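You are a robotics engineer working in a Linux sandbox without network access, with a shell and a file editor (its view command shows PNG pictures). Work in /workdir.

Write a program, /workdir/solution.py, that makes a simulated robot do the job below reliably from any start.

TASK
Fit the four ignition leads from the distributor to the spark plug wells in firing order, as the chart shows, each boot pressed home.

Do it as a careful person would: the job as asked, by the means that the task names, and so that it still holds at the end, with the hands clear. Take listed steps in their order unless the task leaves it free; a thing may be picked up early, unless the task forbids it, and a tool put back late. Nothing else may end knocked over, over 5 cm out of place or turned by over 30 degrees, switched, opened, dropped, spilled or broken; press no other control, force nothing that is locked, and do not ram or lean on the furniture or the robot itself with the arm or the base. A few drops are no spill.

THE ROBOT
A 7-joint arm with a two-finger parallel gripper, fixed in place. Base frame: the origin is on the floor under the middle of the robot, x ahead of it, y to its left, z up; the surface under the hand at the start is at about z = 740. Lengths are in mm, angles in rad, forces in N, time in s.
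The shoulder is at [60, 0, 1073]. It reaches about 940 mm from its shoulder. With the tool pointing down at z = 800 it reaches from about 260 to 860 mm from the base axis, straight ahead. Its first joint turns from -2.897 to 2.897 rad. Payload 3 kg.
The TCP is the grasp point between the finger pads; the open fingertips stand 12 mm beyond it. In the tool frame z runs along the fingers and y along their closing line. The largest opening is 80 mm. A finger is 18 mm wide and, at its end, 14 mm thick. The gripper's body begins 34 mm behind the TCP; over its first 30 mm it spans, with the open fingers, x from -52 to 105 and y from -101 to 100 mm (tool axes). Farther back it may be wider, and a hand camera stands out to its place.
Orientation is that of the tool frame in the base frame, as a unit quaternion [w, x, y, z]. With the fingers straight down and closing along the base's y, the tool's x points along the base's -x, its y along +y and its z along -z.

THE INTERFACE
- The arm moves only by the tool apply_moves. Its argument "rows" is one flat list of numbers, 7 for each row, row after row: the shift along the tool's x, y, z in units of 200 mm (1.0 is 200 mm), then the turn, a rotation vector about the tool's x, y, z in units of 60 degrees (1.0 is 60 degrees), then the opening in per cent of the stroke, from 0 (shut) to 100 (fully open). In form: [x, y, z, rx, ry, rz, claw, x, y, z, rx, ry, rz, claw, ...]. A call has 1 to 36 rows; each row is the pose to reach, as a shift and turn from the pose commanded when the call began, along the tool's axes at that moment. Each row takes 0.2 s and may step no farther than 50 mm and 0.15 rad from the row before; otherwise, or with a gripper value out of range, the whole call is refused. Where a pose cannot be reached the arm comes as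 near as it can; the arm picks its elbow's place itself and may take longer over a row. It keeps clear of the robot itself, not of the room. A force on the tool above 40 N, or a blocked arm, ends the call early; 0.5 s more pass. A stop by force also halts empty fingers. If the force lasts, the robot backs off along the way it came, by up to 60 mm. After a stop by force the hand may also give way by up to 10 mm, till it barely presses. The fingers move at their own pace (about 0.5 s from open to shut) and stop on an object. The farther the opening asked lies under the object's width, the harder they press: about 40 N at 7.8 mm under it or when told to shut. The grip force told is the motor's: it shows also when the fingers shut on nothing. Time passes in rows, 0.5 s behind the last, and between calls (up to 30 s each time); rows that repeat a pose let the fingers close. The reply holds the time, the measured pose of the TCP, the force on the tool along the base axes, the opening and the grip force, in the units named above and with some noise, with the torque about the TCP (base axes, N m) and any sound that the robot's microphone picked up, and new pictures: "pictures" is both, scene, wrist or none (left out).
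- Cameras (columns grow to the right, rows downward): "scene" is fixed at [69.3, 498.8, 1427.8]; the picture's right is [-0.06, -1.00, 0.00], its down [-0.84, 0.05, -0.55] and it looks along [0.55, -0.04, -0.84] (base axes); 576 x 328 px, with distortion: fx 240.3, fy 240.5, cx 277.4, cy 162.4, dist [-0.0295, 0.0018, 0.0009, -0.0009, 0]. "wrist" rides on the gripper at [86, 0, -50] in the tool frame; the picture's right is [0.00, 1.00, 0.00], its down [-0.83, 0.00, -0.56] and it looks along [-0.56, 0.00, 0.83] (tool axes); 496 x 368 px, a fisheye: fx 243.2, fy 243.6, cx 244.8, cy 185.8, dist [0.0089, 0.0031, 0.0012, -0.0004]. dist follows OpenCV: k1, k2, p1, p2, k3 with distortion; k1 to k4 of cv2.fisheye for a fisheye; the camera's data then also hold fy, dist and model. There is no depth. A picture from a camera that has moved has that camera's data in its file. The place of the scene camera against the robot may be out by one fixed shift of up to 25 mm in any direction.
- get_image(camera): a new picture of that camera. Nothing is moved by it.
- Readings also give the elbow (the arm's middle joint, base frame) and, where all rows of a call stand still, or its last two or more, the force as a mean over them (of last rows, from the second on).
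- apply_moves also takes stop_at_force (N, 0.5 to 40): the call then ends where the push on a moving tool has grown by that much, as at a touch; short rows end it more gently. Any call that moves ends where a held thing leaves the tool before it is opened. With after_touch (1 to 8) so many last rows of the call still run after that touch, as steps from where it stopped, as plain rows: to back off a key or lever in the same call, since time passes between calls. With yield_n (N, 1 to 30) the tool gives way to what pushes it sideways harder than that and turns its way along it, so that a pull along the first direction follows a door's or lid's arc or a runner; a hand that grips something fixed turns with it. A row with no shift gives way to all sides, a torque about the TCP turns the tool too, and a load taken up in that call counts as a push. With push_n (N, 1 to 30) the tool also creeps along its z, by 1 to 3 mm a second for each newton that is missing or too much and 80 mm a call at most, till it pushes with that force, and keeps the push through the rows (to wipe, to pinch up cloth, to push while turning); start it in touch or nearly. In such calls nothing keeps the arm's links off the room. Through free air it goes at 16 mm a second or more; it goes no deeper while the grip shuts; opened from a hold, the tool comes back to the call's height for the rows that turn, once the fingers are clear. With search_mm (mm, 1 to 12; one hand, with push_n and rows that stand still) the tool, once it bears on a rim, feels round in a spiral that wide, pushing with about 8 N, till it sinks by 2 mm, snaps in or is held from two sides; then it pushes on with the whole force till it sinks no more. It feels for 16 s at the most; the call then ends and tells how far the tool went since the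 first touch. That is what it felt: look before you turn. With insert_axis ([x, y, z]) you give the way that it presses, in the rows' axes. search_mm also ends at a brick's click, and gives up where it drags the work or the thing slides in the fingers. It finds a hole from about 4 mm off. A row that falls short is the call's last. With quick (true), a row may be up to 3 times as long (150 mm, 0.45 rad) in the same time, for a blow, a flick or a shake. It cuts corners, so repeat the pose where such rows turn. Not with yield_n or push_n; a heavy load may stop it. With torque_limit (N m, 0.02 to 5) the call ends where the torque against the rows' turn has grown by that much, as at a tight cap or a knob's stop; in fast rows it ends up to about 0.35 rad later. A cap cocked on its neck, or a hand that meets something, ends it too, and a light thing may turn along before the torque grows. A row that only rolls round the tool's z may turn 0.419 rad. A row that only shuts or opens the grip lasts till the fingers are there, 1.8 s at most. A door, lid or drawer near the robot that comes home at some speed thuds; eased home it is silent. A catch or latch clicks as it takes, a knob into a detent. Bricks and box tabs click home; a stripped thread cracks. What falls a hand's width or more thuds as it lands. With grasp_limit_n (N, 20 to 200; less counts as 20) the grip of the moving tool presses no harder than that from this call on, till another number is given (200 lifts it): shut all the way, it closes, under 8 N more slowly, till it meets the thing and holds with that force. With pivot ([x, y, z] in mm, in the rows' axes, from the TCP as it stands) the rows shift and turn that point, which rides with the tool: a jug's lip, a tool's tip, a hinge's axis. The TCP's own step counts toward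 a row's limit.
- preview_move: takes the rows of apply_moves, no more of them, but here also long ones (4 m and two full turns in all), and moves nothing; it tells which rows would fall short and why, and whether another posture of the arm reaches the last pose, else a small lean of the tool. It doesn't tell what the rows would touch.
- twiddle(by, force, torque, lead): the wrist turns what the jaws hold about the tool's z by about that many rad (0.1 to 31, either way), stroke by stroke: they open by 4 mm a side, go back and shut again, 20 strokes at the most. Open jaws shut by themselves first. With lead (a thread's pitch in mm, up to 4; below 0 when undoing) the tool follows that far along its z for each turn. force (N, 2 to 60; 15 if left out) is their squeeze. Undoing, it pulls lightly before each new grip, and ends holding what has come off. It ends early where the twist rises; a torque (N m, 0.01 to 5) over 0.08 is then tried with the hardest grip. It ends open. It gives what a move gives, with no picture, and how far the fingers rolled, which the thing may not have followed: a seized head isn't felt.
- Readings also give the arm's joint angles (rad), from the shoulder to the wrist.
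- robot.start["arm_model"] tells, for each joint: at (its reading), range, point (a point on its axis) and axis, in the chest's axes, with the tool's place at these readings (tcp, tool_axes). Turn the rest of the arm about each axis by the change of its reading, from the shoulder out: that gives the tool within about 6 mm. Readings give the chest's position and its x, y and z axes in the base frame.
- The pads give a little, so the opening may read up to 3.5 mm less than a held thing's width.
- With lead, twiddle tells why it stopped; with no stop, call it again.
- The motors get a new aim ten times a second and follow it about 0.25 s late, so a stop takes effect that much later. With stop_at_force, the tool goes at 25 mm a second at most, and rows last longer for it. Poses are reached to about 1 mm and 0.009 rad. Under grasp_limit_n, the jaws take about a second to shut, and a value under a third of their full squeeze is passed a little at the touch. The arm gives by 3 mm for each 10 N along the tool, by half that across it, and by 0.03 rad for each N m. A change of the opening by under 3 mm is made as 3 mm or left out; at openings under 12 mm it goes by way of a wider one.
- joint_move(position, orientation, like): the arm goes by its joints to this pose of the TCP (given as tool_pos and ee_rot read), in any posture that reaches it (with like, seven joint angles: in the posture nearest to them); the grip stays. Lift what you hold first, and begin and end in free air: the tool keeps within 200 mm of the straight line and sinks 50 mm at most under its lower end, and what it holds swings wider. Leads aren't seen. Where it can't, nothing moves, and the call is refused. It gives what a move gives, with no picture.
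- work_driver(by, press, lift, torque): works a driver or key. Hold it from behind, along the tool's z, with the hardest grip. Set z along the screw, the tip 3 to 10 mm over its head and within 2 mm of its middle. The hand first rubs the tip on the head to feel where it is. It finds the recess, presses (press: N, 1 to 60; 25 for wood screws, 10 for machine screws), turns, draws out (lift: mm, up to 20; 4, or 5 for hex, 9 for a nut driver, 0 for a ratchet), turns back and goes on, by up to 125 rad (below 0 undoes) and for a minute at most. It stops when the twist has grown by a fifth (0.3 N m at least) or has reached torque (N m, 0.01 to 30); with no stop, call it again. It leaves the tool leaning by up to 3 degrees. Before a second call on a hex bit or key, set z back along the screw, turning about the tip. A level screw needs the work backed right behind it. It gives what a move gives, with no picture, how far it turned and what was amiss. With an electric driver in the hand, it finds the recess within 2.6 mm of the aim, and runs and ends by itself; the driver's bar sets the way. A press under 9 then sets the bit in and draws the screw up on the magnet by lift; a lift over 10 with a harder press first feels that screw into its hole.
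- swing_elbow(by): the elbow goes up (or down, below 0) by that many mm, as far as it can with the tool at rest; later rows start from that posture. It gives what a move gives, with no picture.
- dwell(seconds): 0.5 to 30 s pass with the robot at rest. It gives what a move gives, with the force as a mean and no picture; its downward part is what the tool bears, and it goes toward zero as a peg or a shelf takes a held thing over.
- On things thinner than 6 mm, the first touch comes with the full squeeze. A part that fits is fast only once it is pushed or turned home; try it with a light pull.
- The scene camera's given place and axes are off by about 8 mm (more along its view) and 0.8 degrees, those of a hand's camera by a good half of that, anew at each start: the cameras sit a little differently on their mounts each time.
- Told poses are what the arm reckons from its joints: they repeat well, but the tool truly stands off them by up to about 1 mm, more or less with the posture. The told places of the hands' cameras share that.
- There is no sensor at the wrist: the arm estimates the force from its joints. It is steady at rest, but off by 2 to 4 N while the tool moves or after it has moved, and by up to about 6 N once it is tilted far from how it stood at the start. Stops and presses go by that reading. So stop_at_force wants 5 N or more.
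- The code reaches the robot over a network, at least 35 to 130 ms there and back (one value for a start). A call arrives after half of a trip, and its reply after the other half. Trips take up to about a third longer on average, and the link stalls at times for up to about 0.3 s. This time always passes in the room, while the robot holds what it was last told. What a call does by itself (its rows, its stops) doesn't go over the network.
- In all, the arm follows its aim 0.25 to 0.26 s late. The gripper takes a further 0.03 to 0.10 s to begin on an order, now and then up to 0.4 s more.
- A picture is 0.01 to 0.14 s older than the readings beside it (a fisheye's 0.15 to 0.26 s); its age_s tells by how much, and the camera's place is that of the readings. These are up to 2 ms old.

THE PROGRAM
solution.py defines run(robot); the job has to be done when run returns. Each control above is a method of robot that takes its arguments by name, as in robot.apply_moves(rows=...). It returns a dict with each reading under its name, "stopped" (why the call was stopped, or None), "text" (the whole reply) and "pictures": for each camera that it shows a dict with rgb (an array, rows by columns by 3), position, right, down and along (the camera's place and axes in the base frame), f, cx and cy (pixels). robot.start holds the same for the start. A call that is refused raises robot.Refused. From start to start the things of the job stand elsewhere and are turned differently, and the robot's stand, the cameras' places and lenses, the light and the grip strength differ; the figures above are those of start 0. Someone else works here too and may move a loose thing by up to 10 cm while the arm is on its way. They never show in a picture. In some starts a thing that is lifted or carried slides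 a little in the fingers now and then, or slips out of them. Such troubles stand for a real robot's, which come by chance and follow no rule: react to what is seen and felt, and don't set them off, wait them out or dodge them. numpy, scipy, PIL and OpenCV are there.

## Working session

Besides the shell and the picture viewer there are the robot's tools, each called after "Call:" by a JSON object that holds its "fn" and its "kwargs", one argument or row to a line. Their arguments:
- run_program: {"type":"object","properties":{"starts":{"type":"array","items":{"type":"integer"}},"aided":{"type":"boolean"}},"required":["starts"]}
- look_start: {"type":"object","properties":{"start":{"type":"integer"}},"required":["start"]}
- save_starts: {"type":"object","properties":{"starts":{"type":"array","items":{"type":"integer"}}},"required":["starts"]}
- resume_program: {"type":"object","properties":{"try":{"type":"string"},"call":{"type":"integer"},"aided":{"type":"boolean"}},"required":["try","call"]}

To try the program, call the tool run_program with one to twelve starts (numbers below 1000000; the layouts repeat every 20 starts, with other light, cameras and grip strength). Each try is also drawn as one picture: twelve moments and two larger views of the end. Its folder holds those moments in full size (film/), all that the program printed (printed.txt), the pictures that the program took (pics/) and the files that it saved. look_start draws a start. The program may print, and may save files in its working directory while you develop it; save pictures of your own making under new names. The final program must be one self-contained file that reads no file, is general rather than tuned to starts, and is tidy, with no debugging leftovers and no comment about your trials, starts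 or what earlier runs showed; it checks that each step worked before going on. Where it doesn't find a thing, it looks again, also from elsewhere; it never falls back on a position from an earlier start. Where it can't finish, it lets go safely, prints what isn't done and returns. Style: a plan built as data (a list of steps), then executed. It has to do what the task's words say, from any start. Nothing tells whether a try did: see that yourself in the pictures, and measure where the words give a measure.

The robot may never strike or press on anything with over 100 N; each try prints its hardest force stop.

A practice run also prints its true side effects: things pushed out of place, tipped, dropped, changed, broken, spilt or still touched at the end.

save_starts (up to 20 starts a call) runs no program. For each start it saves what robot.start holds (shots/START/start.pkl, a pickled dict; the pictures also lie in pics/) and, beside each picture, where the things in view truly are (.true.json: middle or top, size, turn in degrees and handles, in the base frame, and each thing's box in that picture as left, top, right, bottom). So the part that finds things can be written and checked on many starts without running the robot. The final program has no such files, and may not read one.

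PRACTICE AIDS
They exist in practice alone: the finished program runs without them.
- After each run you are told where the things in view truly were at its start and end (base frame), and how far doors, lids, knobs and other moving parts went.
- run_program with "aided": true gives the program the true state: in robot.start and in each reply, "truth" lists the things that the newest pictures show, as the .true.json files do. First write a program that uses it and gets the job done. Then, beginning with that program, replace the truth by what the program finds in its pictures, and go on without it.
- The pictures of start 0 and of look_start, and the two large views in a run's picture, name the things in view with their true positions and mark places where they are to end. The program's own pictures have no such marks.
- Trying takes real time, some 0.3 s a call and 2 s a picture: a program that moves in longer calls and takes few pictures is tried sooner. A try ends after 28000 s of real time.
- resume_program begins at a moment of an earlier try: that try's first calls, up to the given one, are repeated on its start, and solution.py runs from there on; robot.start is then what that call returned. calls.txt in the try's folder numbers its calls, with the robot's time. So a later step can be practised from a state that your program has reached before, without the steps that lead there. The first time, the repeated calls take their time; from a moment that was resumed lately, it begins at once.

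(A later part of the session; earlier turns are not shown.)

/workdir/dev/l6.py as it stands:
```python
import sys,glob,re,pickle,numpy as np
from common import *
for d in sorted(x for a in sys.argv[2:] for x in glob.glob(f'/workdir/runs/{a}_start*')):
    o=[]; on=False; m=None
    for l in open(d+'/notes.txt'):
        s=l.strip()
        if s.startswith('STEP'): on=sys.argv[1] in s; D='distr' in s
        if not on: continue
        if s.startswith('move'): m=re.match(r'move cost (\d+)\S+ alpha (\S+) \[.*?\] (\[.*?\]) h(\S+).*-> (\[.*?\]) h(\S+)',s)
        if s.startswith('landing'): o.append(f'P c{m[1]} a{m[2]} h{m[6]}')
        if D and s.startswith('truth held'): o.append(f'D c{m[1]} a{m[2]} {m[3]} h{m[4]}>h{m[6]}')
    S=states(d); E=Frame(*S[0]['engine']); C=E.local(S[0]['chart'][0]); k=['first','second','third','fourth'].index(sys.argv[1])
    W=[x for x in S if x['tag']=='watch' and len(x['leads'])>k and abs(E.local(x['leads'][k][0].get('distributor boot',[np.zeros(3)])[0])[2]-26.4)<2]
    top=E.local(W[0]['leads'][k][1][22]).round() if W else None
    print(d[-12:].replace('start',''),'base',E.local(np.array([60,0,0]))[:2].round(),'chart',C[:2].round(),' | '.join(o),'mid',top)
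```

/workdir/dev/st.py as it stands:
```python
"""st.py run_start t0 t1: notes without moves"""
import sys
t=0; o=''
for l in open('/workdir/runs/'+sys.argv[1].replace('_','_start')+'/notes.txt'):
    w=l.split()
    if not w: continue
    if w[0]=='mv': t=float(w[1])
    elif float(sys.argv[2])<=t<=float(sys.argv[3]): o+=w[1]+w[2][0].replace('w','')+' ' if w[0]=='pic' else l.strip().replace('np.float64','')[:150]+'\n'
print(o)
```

```bash
cd /workdir && python dev/st.py 037_191 460 1800 | grep -E "^[0-9 s]*(STEP|free|move|landing)" | sed -E 's/ q \[.*//; s/seat the second lead.s distributor boot//' | cut -c1-150 | head -50
```

```text
STEP  0 467.30
free [(0.78)] [90. -0.  1.] True
move cost 80.54 alpha 50 [ 9.9  0.  17.8] [92, -1, 35] h44 t[-3, -42] -> [-13, 101, 45] h112 t[0, -50]
59 60s STEP  1 619.70
free [(0.68)] [ 83.  39. -41.] True
free [(-0.01), (0.68), (0.15)] [ 83.  40. -45.] True
move cost 23.02 alpha 40 [ 4.6  0.  21. ] [168, 68, -2] h112 t[-2, -52] -> [106, 1, 100] h97 t[0, -40]
73 74s STEP  2 741.40
free [(0.57)] [63. 21.  8.] True
move cost 5.90 alpha 50 [12.   0.  15.3] [153, 20, 31] h42 t[-23, -66] -> [100, -1, 99] h75 t[0, -50]
85 86s STEP  3 857.10
free [(0.77)] [61. 25.  9.] True
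move cost 2.67 alpha 50 [12.   0.  15.3] [164, 33, 51] h100 t[3, -67] -> [100, 1, 120] h97 t[0, -50]
97 98s STEP  4 962.60
99 100 101 102 103 104 free []
free [(0.05), (0.0), (0.61)] [110. -60. -59.] False
move cost 4.31 alpha 50 [13.3  0.  13.7] [42, -2, 19] h15 t[0, -50] -> [42, -2, 305] h15 t[0, 0]
107 move cost 21.72 alpha 50 [14.   0.  13.1] [285, -117, 490] h-64 t[0, 0] -> [292, -91, -58] h-64 t[0, 40]
108 109s STEP  5 1080.80
move cost 38.65 alpha -90 [-19.    0.    7.3] [295, -86, -53] h133 t[0, 0] -> [295, -86, 305] h133 t[0, 0]
move cost 15.40 alpha -90 [-19.4   0.    7.4] [336, -134, 490] h135 t[0, 0] -> [364, -61, -52] h135 t[0, 0]
move cost 38.65 alpha -90 [-19.    0.    7.3] [363, -60, -53] h151 t[0, 0] -> [363, -60, 305] h151 t[0, 0]
move cost 6.70 alpha -90 [-18.9   0.    7.4] [337, -134, 490] h159 t[0, 0] -> [357, -82, -52] h159 t[0, 0]
move cost 11.65 alpha -70 [-15.4   0.   13.4] [356, -81, -53] h170 t[0, -20] -> [356, -81, 305] h170 t[0, 0]
142 move cost 36.50 alpha -70 [-14.7   0.   13.5] [36, -112, 490] h157 t[0, 0] -> [38, -7, 19] h157 t[0, 70]
landing [ 92. -16.   0.]
144 145s STEP  6 1375.80
free [(0.72)] [ 88. -12.   6.] True
move cost 15.16 alpha 60 [14.5  0.  13. ] [141, -60, 27] h157 t[58, -48] -> [100, 1, 76] h97 t[0, -60]
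153 154s STEP  7 1451.90
free [(0.76)] [87. -5.  6.] True
move cost 22.95 alpha 40 [ 9.1  0.  17.1] [150, -70, 33] h80 t[14, -60] -> [100, 0, 99] h90 t[0, -40]
165 166s STEP  8 1552.70
167 168 169 170 171 172 free []
free [(-0.03), (-0.0)]
free [(-0.06), (0.05)]
move cost 31.71 alpha 40 [ 4.6  0.  21. ] [149, -91, -16] h169 t[45, -26] -> [99, 10, 76] h165 t[0, -40]
183 184s STEP  9 1685.60
free [(0.77)] [91. 32.  8.] True
move cost 7.30 alpha 50 [13.3  0.  13.7] [40, -1, 19] h-45 t[0, -50] -> [40, -1, 305] h-45 t[0, 0]
191 move cost 22.82 alpha 50 [13.1  0.  14.3] [262, -111, 490] h-61 t[0, 0] -> [267, -91, -57] h-61 t[0, 40]
192 193s STEP  10 1782.10
```

```bash
cd /workdir && python dev/st.py 037_180 900 1400 | grep -E "^[0-9 s]*(STEP|free|move|landing|prev|NB s)" | cut -c1-230 | tail -14; grep -h "preview would" runs/03[067]*/notes.txt | sed -E 's/.*\(row [0-9]+: ([^;]*); short by ([0-9.]+) mm and ([0-9.]+) rad.*/\1|\2|\3/' | awk -F'|' '{k=$1" "($2<3&&$3<0.02?"tiny":$2<12&&$3<0.1?"small":"big"); n[k]++} END{for(k in n) print n[k],k}' | sort -rn | head -20
```

```text
NB snag [0.3 3.8 3.8]
STEP seat the fourth lead's distributor boot 0 1131.70
free [(0.02), (0.77)] [-22. -49. -58.] False
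free [(0.0), (0.34), (0.76)] [-23. -56. -60.] False
move cost 14.27 alpha 50 [12.   0.  15.3] [-13, -75, 15] h72 t[14, -56] -> [6, -11, 76] h30 t[0, -50] q [ 0.16 -0.7   0.61  2.49  0.39  1.28 -1.52]
120 121s STEP seat the fourth lead's distributor boot 1 1234.20
free [(0.73)] [-37. -91. -70.] True
free [(0.74)] [-37. -91. -71.] True
move cost 56.91 alpha -60 [-12.8   0.   15.8] [-32, -94, -36] h138 t[11, 46] -> [27, 141, 45] h-68 t[0, 60] q [ 1.76 -0.76 -0.58  2.53 -0.4   1.3  -1.
131 132s NB snag [ 1.1 -1.7 -2.2]
preview would fall short: row 4, 5, 6, 7, 8, 9, 10 (row 4: the arm would meet the robot's body; short by 8.0 mm and 0.0 rad; another posture of the ar
STEP seat the fourth lead's distributor boot 2 1342.50
free [(0.76), (0.65), (0.62), (0.01), (-0.15)] [-73. -82. -69.] True
move cost 68.57 alpha -60 [-12.8   0.   15.8] [-60, -87, -37] h143 t[26, 42] -> [27, 141, 45] h-68 t[0, 60] q [ 1.82 -0.73 -0.59  2.51 -0.4   1.29 -1.
35 the arm is stretched big
19 the arm is stretched small
15 joint 7 at its end (1 is at the shoulder) big
8 the arm would meet the robot's body big
6 joint 6 at its end (1 is at the shoulder) big
5 the arm would meet the robot's body small
5 joint 3, 6 at its end (1 is at the shoulder) big
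2 joint 7 at its end (1 is at the shoulder) small
2 joint 6 at its end (1 is at the shoulder) small
2 joint 5, 6 at its end (1 is at the shoulder) big
1 preview would fall short: row 9, 10, 11, 12, 13, 14, 15, 16, 17, 18, 19, 20, 21, 22, 23, 24, 25, 26, 27, 28, 29, 30, 31, 32, 33, 34, 35, 36 (row 9: joint 5, 6 at its end (1 is at the shoulder); short by 35.0  tiny
1 preview would fall short: row 9, 10, 11, 12, 13, 14, 15, 16, 17, 18, 19, 20, 21, 22, 23, 24, 25, 26, 27, 28, 29, 30, 31, 32, 33, 34, 35, 36 (row 9: joint 5, 6 at its end (1 is at the shoulder); short by 34.0  tiny
1 joint 4, 6 at its end (1 is at the shoulder) small
```

```bash
cd /workdir && python dev/st.py 037_180 700 1131 | grep -E "^[0-9 s]*(move|landing|prev|refu)" | cut -c1-215 | tail -8; cd dev; python k4.py 3 037_180 036_160; python l6.py fourth 029 030 036 037 | grep -E "_1[2468](0|7) " | cut -c1-200
```

```text
move cost 1.47 alpha 90 [19.1  0.   7.2] [239, -133, 490] h-30 t[0, 0] -> [309, -8, -52] h-30 t[0, 0] q [ 1.07 -0.63 -0.52  1.98 -0.3   1.72  0.32]
move cost 8.63 alpha 40 [ 6.6  0.  19.2] [311, -8, -53] h-18 t[0, 50] -> [311, -8, 305] h-18 t[0, 0] q [ 0.33  0.93 -0.01  1.35 -0.11  1.73 -0.12]
106 move cost 45.95 alpha 40 [ 7.   0.  19.4] [-18, -89, 490] h-0 t[0, 0] -> [-41, -7, 19] h-0 t[0, -40] q [-1.01  0.79  2.46  1.96 -0.48  1.82  0.7 ]
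preview would fall short: row 17, 18, 19, 20, 21, 22, 23, 24 (row 17: joint 6 at its end (1 is at the shoulder); short by 8.0 mm and 0.0 rad; another 
move cost 48.26 alpha 40 [ 7.   0.  19.4] [-12, -88, 490] h7 t[0, 0] -> [-40, -7, 19] h7 t[0, -40] q [-1.03  0.79  2.46  1.96 -0.48  1.82  0.55]
preview would fall short: row 19, 20, 21, 22, 23, 24 (row 19: joint 6 at its end (1 is at the shoulder); short by 4.0 mm and 0.0 rad; another posture 
move cost 136.14 alpha 40 [ 7.   0.  19.4] [15, -84, 490] h52 t[0, 0] -> [-35, -4, 19] h52 t[0, -40] q [ 0.88 -0.51 -0.    1.99 -0.    1.66 -0.82]
landing [-16.  28.   0.]
029_120 base [  50. -463.] chart [-86. 232.] P c21 a40 h15 | D c83 a-75 [5, -3, 34] h159>h-68 mid [  1.  83. 110.]
029_127 base [  48. -463.] chart [-71. 204.] P c26 a40 h14 | D c19 a50 [-72, -41, 91] h-30>h112 mid [-99. 125. 103.]
030_140 base [  53. -464.] chart [-86. 232.] P c45 a40 h0 | D c32 a-60 [-95, -114, -35] h134>h-60 mid [-25.  42. 138.]
030_147 base [  49. -463.] chart [-69. 202.] P c29 a-70 h165 | D c31 a60 [-3, -40, 34] h17>h105 mid [-95. 113. 122.]
036_160 base [  52. -463.] chart [-86. 235.] P c38 a-70 h165 | D c16 a50 [3, -37, 35] h29>h105 mid [-76.  87. 166.]
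036_167 base [  49. -463.] chart [-71. 200.] P c39 a40 h15 | D c13 a50 [0, -12, 35] h21>h112 mid [-90. 102. 152.]
037_180 base [  50. -463.] chart [-89. 230.] P c136 a40 h52 | D c200 a-75 [-13, -98, -48] h94>h-68 mid [-82.  82. 131.]
037_187 base [  49. -463.] chart [-68. 203.] P c26 a-70 h165 | D c45 a60 [0, -37, 35] h17>h105 mid [-12.  55. 184.]Traceback (most recent call last):
  File "/workdir/dev/k4.py", line 11, in <module>
    lead=[l for l in room.loose if l.is_relaxed][0]
         ~~~~~~~~~~~~~~~~~~~~~~~~~~~~~~~~~~~~~~~^^^
IndexError: list index out of range
```

```bash
cd /workdir && wc -l src/*.py && cat src/g_plan.py
```

```text
   124 src/a_head.py
   132 src/b_view.py
   187 src/c_engine.py
   390 src/d_leads.py
   144 src/e_room.py
   221 src/f_arm.py
   476 src/g_plan.py
    63 src/g_touch.py
   240 src/h1_hand.py
   178 src/h2_scout.py
   205 src/i_job.py
  2360 total

# ---------------------------------------------------------------- planning moves

HIGH = 375.0  # a height of the TCP over the table that clears the chart and the fitted leads
LANE = 560.0  # and one at which a carried lead clears them, too
GRIP_BACK = 19.0  # the fingers take a boot this far behind its shoulder
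APPROACH = 60.0  # how far the open hand comes in on the table
SHORT_APPROACH = 32.0  # and among the arched cables
LEAST_PLAY = 7.0  # the open jaws are at least this much wider than what they take
WELL_ANGLES = (40, 45, -70, -80)  # between fingers and boot: holds that suit both the table and the wells
LIFT_ANGLES = (90, -90, 70, -70, 55, 110, -110, -125, -140)
LIFT_STEPS = (3, 9, 15, 19)  # from either end of a cable's line: where a lead may be lifted by its cable
STANDING_ANGLES = {50: 0, 40: 3, 60: 2, 30: 30, -40: 25, -50: 15, -60: 10, -75: 10}  # and their prices


def held_boot(kind, angle, offset):
    """A boot in the tool frame: at an angle to the fingers, its axis this far toward their tips."""
    axis = np.array([np.sin(angle), 0, np.cos(angle)])
    return Boot(kind, GRIP_BACK * axis - offset * hand_side(axis), axis)


def holds_at(kind, angles):
    offsets = (4, 10) if kind is CABLE else (2, 7.3)
    return [held_boot(kind, angle * DEG, offset) for angle, offset in product(angles, offsets)]


def standing_holds(kind):
    """The holds for a boot that stands, each with its price."""
    return {held: price for angle, price in STANDING_ANGLES.items() for held in holds_at(kind, [angle])}


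def hand_side(axis):
    """The direction, in the tool frame, from a held boot's axis to the hand."""
    return np.sign(axis[0]) * unit([axis[2], 0, -axis[0]])


def way_out(held):
    """The direction, in the tool frame, in which the open hand leaves a boot."""
    return unit(hand_side(held.axis) - UP)


def loop_side(held, side):
    """The direction, in the tool frame, from a held plug boot to its lead's other boot."""
    return side * np.sign(held.axis[0]) * np.array([0, 1, 0])


def hang_of(held, side):
    """Where, in the tool frame, a lead's other boot hangs beside a plug boot that is held upright."""
    return 47 * loop_side(held, side) - 3 * hand_side(held.axis)


def poses_round(held, boot, step):
    """Tool poses all round a boot's axis in which it would sit in the hand as held does."""
    first, second = across(boot.axis)
    rolls = np.arange(0, 360, step)[:, None] * DEG
    closing = np.cos(rolls) * first + np.sin(rolls) * second
    outer = np.stack(np.broadcast_arrays(boot.axis, closing, np.cross(boot.axis, closing)), -1)
    axes = outer @ np.array([held.axis, [0, 1, 0], np.cross(held.axis, [0, 1, 0])])
    return boot.shoulder - axes @ held.shoulder, axes


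def aligned(axes, held, boot):
    """The tool pose, turned least from these axes, that puts the held boot where this boot is."""
    axes = turn(swing(axes @ held.axis, boot.axis)) @ axes
    return boot.shoulder - axes @ held.shoulder, axes


def swept(distance, places, axes, parts, way):
    """The clearance at these poses and at three more along a way from each."""
    return np.array([clearance(distance, places + share * way, axes, parts) for share in (0, 0.25, 0.6, 1)])


@dataclass
class Option:
    """One way to hold a boot at one end of a move."""
    held: Boot
    pose: tuple
    cost: float
    opening: float = 0

    def drawn_back(self, distance):
        """The pose with the open hand so far off the boot."""
        return self.pose[0] + distance * self.pose[1] @ way_out(self.held), self.pose[1]

    @property
    def hover(self):
        """The pose with the boot's tip just over its seat."""
        return self.pose[0] + UP * (self.held.kind.tip_length + 8), self.pose[1]

    def is_like(self, other):
        (place, axes), (other_place, other_axes) = self.pose, other.pose
        return self.held is other.held and np.sum(axes * other_axes) > 2.95 and norm(place - other_place) < 40


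@dataclass
class Pairing:
    """Both ends of a move, and how far the boot goes round its lead's seated boot between them."""
    grasp: Option
    seating: Option
    sweep: float
    cost: float

    def is_like(self, other):
        return self.grasp.is_like(other.grasp) and self.seating.is_like(other.seating)


@dataclass
class Move:
    """A planned path of the hand with a boot, the open hand's way in to its start, and the posture to begin in."""
    held: Boot
    path: list
    cost: float
    way_in: list = field(default_factory=list)
    opening: float = 0
    joints: np.ndarray = None
    landing: np.ndarray = None  # where the lead's free boot comes to stand

    @property
    def poses(self):
        return self.way_in + self.path


def cheapest_first(choices):
    return sorted(choices, key=lambda choice: choice.cost)


def least_cost(moves):
    return min((move.cost for move in moves), default=np.inf)


class Planner:
    def __init__(self, arm, room):
        self.arm, self.room, self.kinematics = arm, room, arm.kinematics

    def within_reach(self, options, shunned=None):
        """The cheapest options that the arm reaches, dearer where it strains or its forearm nears what is shunned."""
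        options = cheapest_first(options)[:500]
        if not options:
            return []
        joints, ease = self.kinematics.postures(*stacked([[option.pose] for option in options]), STANCES[:5])
        prices = 30 * shortfall(ease, 0.2)
        if shunned:
            prices += shortfall(shunned(self.kinematics.forearm(joints)).min(0), FOREARM_RADIUS + 17)
        return [replace(option, cost=option.cost + price)
                for option, price, room in zip(options, prices, ease) if room > 0.08]

    def grasps(self, lead, boot, holds):
        """The ways to take a boot in these holds, which are given with a price each."""
        room = self.room
        fingers, body = hand_balls(2 * boot.kind.radius + LEAST_PLAY)
        hand, shutting = np.concatenate([fingers, body]), np.concatenate([fingers, hand_balls(0)[0]])
        cable = lead.cable_balls()
        boots, others, own = room.boot_distance(but=boot), room.cable_distance(but=lead), ball_distance([cable])
        stray = ball_distance([cable[norm(np.cross(cable[:, :3] - boot.shoulder, boot.axis)) > 9]])
        options = []
        for held, price in holds.items():
            places, axes = poses_round(held, boot, 7.5)
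            way = APPROACH * axes @ way_out(held)
            body_gap = swept(room.solid_distance, places, axes, body, way).min(0)
            finger_gap = swept(room.solid_distance, places, axes, fingers, way).min(0)
            free = (body_gap > 3) & (finger_gap > 0.8)
            places, axes, way = places[free], axes[free], way[free]
            spare = np.clip(swept(boots, places, axes, fingers, way).min(0) - 2, 0, 3)
            pinch = sum(shortfall(clearance(part, places, axes, shutting), 2) for part in (boots, others, stray))
            cost = (price + norm(held.at(-GRIP_BACK)) / 2 + 6 * pinch + room.misgivings(places, axes)
                    + shortfall(body_gap[free], 8) + 5 * shortfall(finger_gap[free], 2.5)
                    + 8 * shortfall(swept(boots, places, axes, hand, way).min(0), 3) + shortfall(spare, 3)
                    + 1.5 * shortfall(swept(own, places, axes, hand, way), 3).sum(0)
                    + 6 * ramp(clearance(own, places, axes, body), 7, 0)
                    + 0.35 * shortfall(swept(others, places + way / 3, axes, body, 120 * UP), 5).sum(0))
            options += [Option(held, pose, total, 2 * (boot.kind.radius + more) + LEAST_PLAY)
                        for *pose, total, more in zip(places, axes, cost, spare)]
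        return self.within_reach(options, shunned=own)

    def seatings(self, seat, holds, lead=None, boot=None):
        """The ways to hold a boot, in these holds, as it goes down into its seat."""
        room = self.room
        hand = np.concatenate(hand_balls(2 * seat.kind.radius + 6))
        boots, cables = room.boot_distance(but=boot), room.cable_distance(but=lead)
        options = []
        for held in holds:
            places, axes = poses_round(held, seat, 7.5)
            way = 40 * axes @ way_out(held)
            gap = room.body_gap(places, axes)
            cost = (shortfall(gap, 15) + shortfall(room.body_gap(places + way, axes), 5) / 4
                    + 8 * shortfall(clearance(boots, places, axes, hand), 4) + room.misgivings(places, axes)
                    + 0.25 * shortfall(swept(cables, places, axes, hand, 110 * UP), 8).sum(0))
            options += [Option(held, pose, price) for *pose, price, free in zip(places, axes, cost, gap > 4) if free]
        return self.within_reach(options)

    def through(self, *poses):
        """A path through these poses with knots close together."""
        path = [poses[0]]
        for start, goal in zip(poses, poses[1:]):
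            length = norm(goal[0] - start[0]) / 35 + norm(rotvec_of(start[1].T @ goal[1])) / 0.25
            path += self.kinematics.arc(start, goal, np.linspace(0, 1, int(length) + 2)[1:])
        return path

    def workable(self, moves):
        """Those moves that the arm can go through, each with its posture, the best first."""
        if not moves:
            return []
        longest = max(len(move.poses) for move in moves)
        places, axes = stacked([move.poses + move.path[-1:] * (longest - len(move.poses)) for move in moves])
        for move, *path, posture, ease in zip(moves, places, axes, *self.kinematics.postures(places, axes)):
            move.joints = posture
            move.cost += 80 * shortfall(ease, 0.2) if ease > 0.08 and self.room.body_gap(*path).min() > 3 else np.inf
        return cheapest_first(move for move in moves if np.isfinite(move.cost))

    def aloft(self, pose):
        """A pose high over this one, with the fingers down, and drawn toward the engine if it is far out."""
        place, axes = pose
        way = np.linspace(place, self.room.engine.world([0, -90, 0]), 30)
        near = np.append(norm((way - self.kinematics.shoulder)[:-1, :2]) < 660, True)
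        return at_height(way[near.argmax()], self.room.table + HIGH), turn(swing(axes[:, 2], -UP)) @ axes

    def in_lane(self, pose):
        """A pose on the bearing of this one, high in front of the engine: there a hanging lead catches on nothing."""
        shoulder = self.kinematics.shoulder
        reach = np.clip(norm((self.room.sockets - shoulder)[:, :2]).min() - 100, 380, 560)
        place = shoulder + reach * level(azimuth_of(pose[0] - shoulder))
        return at_height(place, self.room.table + LANE), self.aloft(pose)[1]

    def way_down(self, grasp, drop):
        """The open hand's way to a boot. Among the cables it comes from above, lest the fingers thread a loop."""
        if grasp.pose[0][2] < self.room.table + 30:
            return [grasp.drawn_back(APPROACH)]
        place, axes = grasp.drawn_back(SHORT_APPROACH)
        return self.through(self.aloft((place, axes)), (place + drop * UP, axes), (place, axes))

    def pickups(self, lead, boot, holds):
        """Moves that lift a lead by a boot."""
        grasps = cheapest_first(self.grasps(lead, boot, holds))[:16]
        return self.workable([Move(grasp.held, self.through(grasp.pose, grasp.hover, self.aloft(grasp.pose)),
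                                   grasp.cost, self.way_down(grasp, 30), grasp.opening) for grasp in grasps])

    def layings(self, held, start, sweep):
        """Moves that lay a lifted lead on a free part of the table, where it is easy to take.

        The hand comes down from so far along its y as sweep says, which spreads a loop that hangs straight down.
        """
        room, shoulder, moves = self.room, self.kinematics.shoulder, []
        cases = lattice(span(-600, 600, 25), span(-250, 200, 25), span(-50, 50, 25) * DEG)
        spots = room.engine.world(cases * [1, 1, 0]) + (held.kind.radius + 1 - COVER_HEIGHT) * UP
        frames = np.column_stack([spots, azimuth_of(spots - shoulder) + cases[:, 2]])
        lead_area = placed(frames, lattice((-45, 0, 45), span(-30, 190, 44), [0]))
        hand_area = placed(frames, lattice((-105, 0, 105), span(-20, 140, 40), [45]))
        others = np.minimum(room.boot_distance()(lead_area), room.cable_distance()(lead_area))
        cost = (np.abs(norm((spots - shoulder)[:, :2]) - 500) / 8 + norm((spots - start)[:, :2]) / 20
                + shortfall(room.table_margin(lead_area).min(1), 45) + shortfall(others, 25).sum(1) / 8
                + shortfall(room.solid_distance(hand_area).min(1), 20) + 8 * np.abs(cases[:, 2])
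                + shortfall(room.engine_distance(lead_area).min(1), 20) / 2)
        for index in np.argsort(cost)[:30]:
            places, axes = poses_round(held, Boot(held.kind, spots[index], -level(frames[index, 3])), 90)
            upper = (axes @ hand_side(held.axis))[:, 2].argmax()
            end = Option(held, (places[upper], axes[upper]), cost[index])
            beside = end.pose[0] + 70 * UP + sweep * end.pose[1][:, 1], end.pose[1]
            path = self.through(self.in_lane(beside), self.aloft(beside), beside, end.hover)
            moves.append(Move(held, path + [end.pose], end.cost))
        return self.workable(moves)

    def standing_places(self, seat, lead):
        """Places on the cover where a lead's free boot can stand beside this seat, and the cost of each."""
        room = self.room
        local = lattice(span(-140, 140, 4), span(-28, 28, 4), [0])
        spots = room.engine.world(local)
        apart = norm((spots - seat.shoulder)[:, :2])
        column = spots[:, None] + span(30, 180, 30)[:, None] * UP
        others = ball_distance([boot.balls() for key, boot in room.seats.items() if room.is_home(*key)])
        cost = (shortfall(apart, 51) + excess(apart, 56) + 2.5 * shortfall(others(spots + 20 * UP), 28.5)
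                + 0.15 * shortfall(room.cable_distance(but=lead)(column), 20).sum(1) + 0.1 * np.abs(local[:, 1])
                + 0.3 * shortfall(norm(local[:, None] - WELLS).min(1), 14) + 0.6 * excess(np.abs(local[:, 1]), 16))
        return spots[cost < cost.min() + 25], cost[cost < cost.min() + 25]

    def landings(self, number, holds, lead):
        """Ways to seat a lead's plug boot, each with a place for the other boot, which hangs beside it.

        The nearer that side is to the lead's tower, the less the cable is twisted in the end.
        The fingers need room there when they come back for it.
        A boot that huddles against the plug boot can only be taken from its own side.
        """
        seat, tower = (self.room.seats[number, kind] for kind in (PLUG, PIN))
        spots, costs = self.standing_places(seat, lead)
        approaches = self.seatings(seat, holds_at(PLUG, [50]))
        sides, side_costs = unzipped([(azimuth_of(-way.pose[1][:, 2]), way.cost) for way in approaches] or [(0, 0)])
        neighbours, options = self.room.boot_distance(), []
        for seating in self.seatings(seat, holds):
            held, axes = seating.held, seating.pose[1]
            hang, toward_hand = axes @ hang_of(held, lead.side), axes @ hand_side(held.axis)
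            beside, huddled = azimuth_of(hang), azimuth_of(hang - 35 * toward_hand)
            cost = (costs + 30 * excess(np.abs(wrap(azimuth_of(spots - seat.shoulder) - beside)), 0.05)
                    + shortfall(neighbours(spots + 20 * (toward_hand + UP)), 36)
                    + 6 * abs(wrap(azimuth_of(tower.shoulder - seat.shoulder) - beside))
                    + lead.huddling * np.min(side_costs + 60 * excess(np.abs(wrap(sides - huddled)), 0.2)))
            options.append((replace(seating, cost=seating.cost + cost.min()), spots[cost.argmin()]))
        return sorted(options, key=lambda pair: pair[0].cost)

    def deliveries(self, number, holds, lead, up=UP):
        """Moves that bring a lifted plug boot to its well, and set its other boot down beside it on the way.

        The lead is given as it lay, and up as the side it was taken from. A bent one is tilted to hang as usual.
        """
        moves = []
        for seating, spot in self.landings(number, holds, lead):
            held, axes = seating.held, seating.pose[1]
            if sum(move.held is held for move in moves) >= 30:
                continue
            usual, toward_hand = unit(0.3 * loop_side(held, lead.side) - held.axis), hand_side(held.axis)
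            tilt = swing(lead.bulk(up) @ [held.axis, np.cross(held.axis, toward_hand), toward_hand], usual)
            for share, tilted_early, price in ((1, False, 0), (1, True, 6), (0.5, False, 15)):
                tilted = axes @ turn(share * tilt)
                over = spot - axes @ hang_of(held, lead.side) - tilted @ held.tip
                before = over + 45 * axes @ toward_hand
                descent = at_height(before, self.room.table + HIGH), before + 150 * UP, over + 90 * UP, over + 12 * UP
                start, down = self.in_lane((before, axes))
                path = self.through((start, tilted if tilted_early else down),
                                    *((place, tilted) for place in descent), seating.hover)
                moves.append(Move(held, path + [seating.pose], seating.cost + price, landing=spot))
        return self.workable(moves)

    def well_holds(self, number, lead):
        """The holds in which a loose lead's plug boot can go into this well, each with its price."""
        moves = self.deliveries(number, holds_at(PLUG, WELL_ANGLES), lead) if PLUG in lead.boots else []
        return {move.held: move.cost - moves[0].cost + 8 * (move.held.axis[0] < 0) for move in reversed(moves)}

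    def liftings(self, lead, well_holds, surcharge):
        """Moves that lift a loose lead, the best first: in a hold for the well or, at a price, in any other."""
        moves = self.pickups(lead, lead.boots[PLUG], well_holds) if well_holds else []
        for boot in [*lead.boots.values(), *lead.cable_pieces(LIFT_STEPS, 1), *lead.cable_pieces(LIFT_STEPS, -1)]:
            price = {PLUG: 35, PIN: 50, CABLE: 80}[boot.kind] + surcharge
            if all(move.cost > price + 10 for move in moves):
                holds = {held: price + 5 * abs(held.axis[2]) for held in holds_at(boot.kind, LIFT_ANGLES)}
                moves += self.pickups(lead, boot, holds)
        return cheapest_first(moves)

    def tethered_paths(self, pairing, anchor, upright):
        """Ways of a boot round its anchor and over the other leads to its seat, each with a price."""
        grasp, seating, sweep = pairing.grasp, pairing.seating, pairing.sweep
        (start, start_axes), (end, end_axes) = grasp.pose, seating.pose
        others = [lead for lead in self.room.leads if anchor not in lead.boots.values()]
        top = 55 + max([end[2]] + [lead.line[:, 2].max() for lead in others])
        first, chord = ((place - anchor.tail) * [1, 1, 0] for place in (start, end))
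        tether = 180 if grasp.held.kind is CABLE else 275
        for detour, beyond in product((0, 70, -70), (0, 45)):
            via = 0.7 * chord + detour * unit(np.cross(UP, chord))
            angles = azimuth_of(first) + span(0.25, 0.75, 0.25) * (sweep + wrap(azimuth_of(via) - azimuth_of(chord)))
            last = chord + beyond * end_axes @ hand_side(grasp.held.axis)
            track = np.array([first, *max(norm(first), 60) * level(angles), via, last])
            slack = 0.855 * np.sqrt(np.maximum(tether ** 2 - norm(track) ** 2, 73 ** 2))
            places = anchor.tail + track + np.minimum(slack, top - anchor.tail[2])[:, None] * UP
            legs = norm(np.diff(track, axis=0)) / 100 + np.abs(wrap(np.diff(azimuth_of(track))))
            arc = self.kinematics.arc(grasp.pose, seating.pose, np.append(0, legs.cumsum()) / legs.sum())
            turns = [turn(upright * swing(axes[:, 2], -UP)) @ axes for _, axes in arc]
            way = self.through(grasp.pose, (start + 40 * UP, start_axes), *zip(places, turns),
                               (seating.hover[0] + 20 * UP, end_axes), seating.hover)
            yield way + [seating.pose], (abs(detour) + beyond) / 25 + 2 * upright

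    def winding(self, options, anchor):
        """For each option: the wrist's heading, and how far round from straight ahead the cable's fixed end lies."""
        places, axes = unzipped([option.pose for option in options])
        bearing, _, _, heading = self.kinematics.polar(places, axes).T[:4]
        facing = bearing + heading + np.pi * (options[0].held.axis[0] < 0)
        return facing, wrap(azimuth_of(anchor.tail - places) - facing)

    def pairings(self, grasps, seatings, anchor):
        """The best pairings, each unlike the others, of these grasps and seatings in one hold.

        It costs more where the cable has to go round the hand or is left twisted.
        """
        (facing, aside), (end_facing, end_aside) = self.winding(grasps, anchor), self.winding(seatings, anchor)
        sweep = wrap((end_facing + end_aside)[None] - (facing + aside)[:, None])
        sweep = np.array([sweep, sweep - 2 * np.pi * np.sign(sweep)])
        spin = end_facing[None] - facing[:, None]
        cost = (np.add.outer([option.cost for option in grasps], [option.cost for option in seatings])
                + 25 * (excess(np.abs(aside), 1.7)[:, None] + excess(np.abs(aside[:, None] + sweep - spin), 1.5))
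                + 25 * excess(np.abs(wrap(spin / 2 - sweep)), 1.5) + 4 * np.abs(spin) + 2 * np.abs(sweep))
        chosen = []
        for pairing in cheapest_first(Pairing(grasps[i], seatings[j], sweep[way, i, j], cost[way, i, j])
                                      for way, i, j in np.argwhere(cost < cost.min() + 40)):
            if len(chosen) < 10 and not any(map(pairing.is_like, chosen)):
                chosen.append(pairing)
        return chosen

    def transfers(self, lead, boot, seat, anchor):
        """Moves that take a boot to its seat while the lead's other boot, the anchor, is seated."""
        holds = standing_holds(boot.kind)
        grasps = self.grasps(lead, boot, holds)
        seatings = self.seatings(seat, {grasp.held: None for grasp in grasps}, lead, boot)
        note("   options", len(grasps), min([g.cost for g in grasps] + [999]), len(seatings), min([g.cost for g in seatings] + [999]))  # DEV
        pairings = []
        for held in holds:
            starts, ends = ([option for option in options if option.held is held] for options in (grasps, seatings))
            if starts and ends:
                pairings += self.pairings(starts, ends, anchor)
        boots, cables = self.room.boot_distance(but=boot), self.room.cable_distance(but=lead)
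        moves = []
        for pairing, upright in product(cheapest_first(pairings)[:60], (0, 1)):
            grasp, ways = pairing.grasp, []
            parts = np.concatenate([*hand_balls(2 * boot.kind.radius), grasp.held.balls()])
            way_in = self.way_down(grasp, 40 if upright else 130)
            for path, price in self.tethered_paths(pairing, anchor, upright):
                price += sum(weight * shortfall(clearance(distance, *unzipped(path[1:-1]), parts), 3).sum()
                             for distance, weight in ((boots, 3), (cables, 0.2)))
                ways.append(Move(grasp.held, path, pairing.cost + price, way_in, grasp.opening))
            moves += cheapest_first(ways)[:1]
        return self.workable(moves)

    def rightings(self, lead, anchor, well):
        """Moves that lift a lead's free boot by its cable and stand it on the cover beside this well."""
        spots, costs = self.standing_places(well, lead)
        end, length = lead.line[-1], BOOT_BACK + other_kind(anchor.kind).tip_length
        spot = spots[np.argmin(costs + norm(spots - end) / 8 + np.abs(self.room.engine.local(spots)[:, 1]) / 2)]
        others, moves = self.room.cable_distance(but=lead), []
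        for piece in lead.cable_pieces((1, 4, 7), -1):
            if others(piece.at(-GRIP_BACK)) > 8 and least_cost(moves) > 30:
                goal = Boot(CABLE, spot + (norm(piece.shoulder - end) + length) * UP, -UP)
                moves += [replace(move, landing=spot) for move in self.transfers(lead, piece, goal, anchor)]
        return cheapest_first(moves)

    def pressings(self, lead, boot, seat):
        """Moves that take a boot that stands in its seat's mouth and press it down."""
        grasps = cheapest_first(self.grasps(lead, boot, standing_holds(boot.kind)))[:60]
        return self.workable([Move(grasp.held, [grasp.pose, aligned(grasp.pose[1], grasp.held, seat)], grasp.cost,
                                   self.way_down(grasp, 60), grasp.opening) for grasp in grasps])

    def route_gap(self, route):
        """The least gap between anything and the hand, its load or the forearm, on straight ways between postures."""
        joints = np.concatenate([np.linspace(start, goal, 4 + int(np.abs(goal - start).max() / 0.04))
                                 for start, goal in zip(route, route[1:])])
        places, axes, points, _ = self.kinematics.forward(joints)
        distance = self.room.any_distance()
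        hand = np.concatenate(hand_balls(self.arm.opening))
        to_column = norm((carried(places, axes, hand) - self.kinematics.shoulder)[..., :2]) - hand[:, 3] - 110
        to_load = min(places[:, 2].min() - self.room.table - LANE + 130, 15 + distance(places - 250 * UP).min() / 4)
        return min(clearance(distance, places, axes, hand).min(), to_load if self.arm.holding else np.inf,
                   to_column.min(), distance(self.kinematics.forearm(joints)).min() - FOREARM_RADIUS,
                   norm(points[:, 3, :2] - self.kinematics.mast).min() - 90)

    def routes(self, goal):
        """Ways through free air to a posture, as lists of postures, the best first."""
        kinematics, start = self.kinematics, self.arm.joints
        ends = np.array([start, goal])
        places, axes, _, _ = kinematics.forward(ends)
        bearing, reach, _, heading = kinematics.polar(places, axes).T[:4]
        above = kinematics.shoulder * [1, 1, 0] + np.clip(reach, 400, 660)[:, None] * level(bearing)
        above[:, 2] = np.maximum(places[:, 2], self.room.table + HIGH)
        raised = kinematics.solve(above, axes, ends)[0]
        down = lean(bearing + np.clip(heading, -1.6, 3.1), 0)
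        plain = kinematics.postures(above[:, None] + 30 * UP, down[:, None], STANCES[:1])[0]
        routes = [[goal], [raised[1], goal], [raised[0], goal], [*raised, goal], [raised[0], *plain, raised[1], goal],
                  [raised[0], *kinematics.upright(ends), raised[1], goal]]
        way = kinematics.arc(*zip(above, axes), (0.25, 0.5, 0.75))
        between, error = kinematics.solve(*unzipped(way), np.linspace(*raised, 5)[1:-1])
        if kinematics.ease(between, error).min() > 0.05:
            routes.append([raised[0], *between, raised[1], goal])
        wanted = min(30, self.route_gap([start, start]) - 2, self.route_gap([goal, goal]) - 2)
        return sorted(routes, key=lambda route: shortfall(self.route_gap([start] + route), wanted) + 0.1 * len(route))

    def viewpoints(self, target, eye, axes=None):
        """Poses, each with its posture, that show a target from as near to this eye point as may be."""
        bearing = azimuth_of(eye - self.kinematics.shoulder)
        angles = lattice(span(-100, 180, 20) * DEG, span(-50, 30, 10) * DEG) if axes is None else np.zeros((1, 2))
        axes = lean(bearing + angles[:, 0], angles[:, 1:]) if axes is None else axes[None]
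        shifts = lattice((0, -50, -100, -160, -230, 60, 130), (0, 40, 90, 150, -50)) @ np.array([level(bearing), UP])
        eyes, axes = np.repeat(eye + shifts, len(axes), 0), np.tile(axes, (len(shifts), 1, 1))
        places = eyes - axes @ CAMERA_PLACE
        askew = np.arccos(np.clip(np.sum(unit(target - eyes) * (axes @ CAMERA_SIGHT), 1), -1, 1))
        cost = np.add.outer(norm(shifts) / 100, np.abs(angles + [0, 0.3]) @ [0.2, 0.2]).ravel() + 3 * askew ** 2
        cost += shortfall(clearance(self.room.any_distance(), places, axes, np.concatenate(hand_balls(80))), 25)
        cost += shortfall(norm((places - 150 * axes[..., 2] - self.kinematics.shoulder)[:, :2]), 290) / 20
        for batch in np.array_split(np.argsort(cost), 1 + len(cost) // 60):
            joints, ease = self.kinematics.postures(places[batch, None], axes[batch, None], STANCES[:3])
            for index, posture in zip(batch[ease > 0.15], joints[ease > 0.15]):
                if cost[index] < 8:
                    yield (places[index], axes[index]), posture
```

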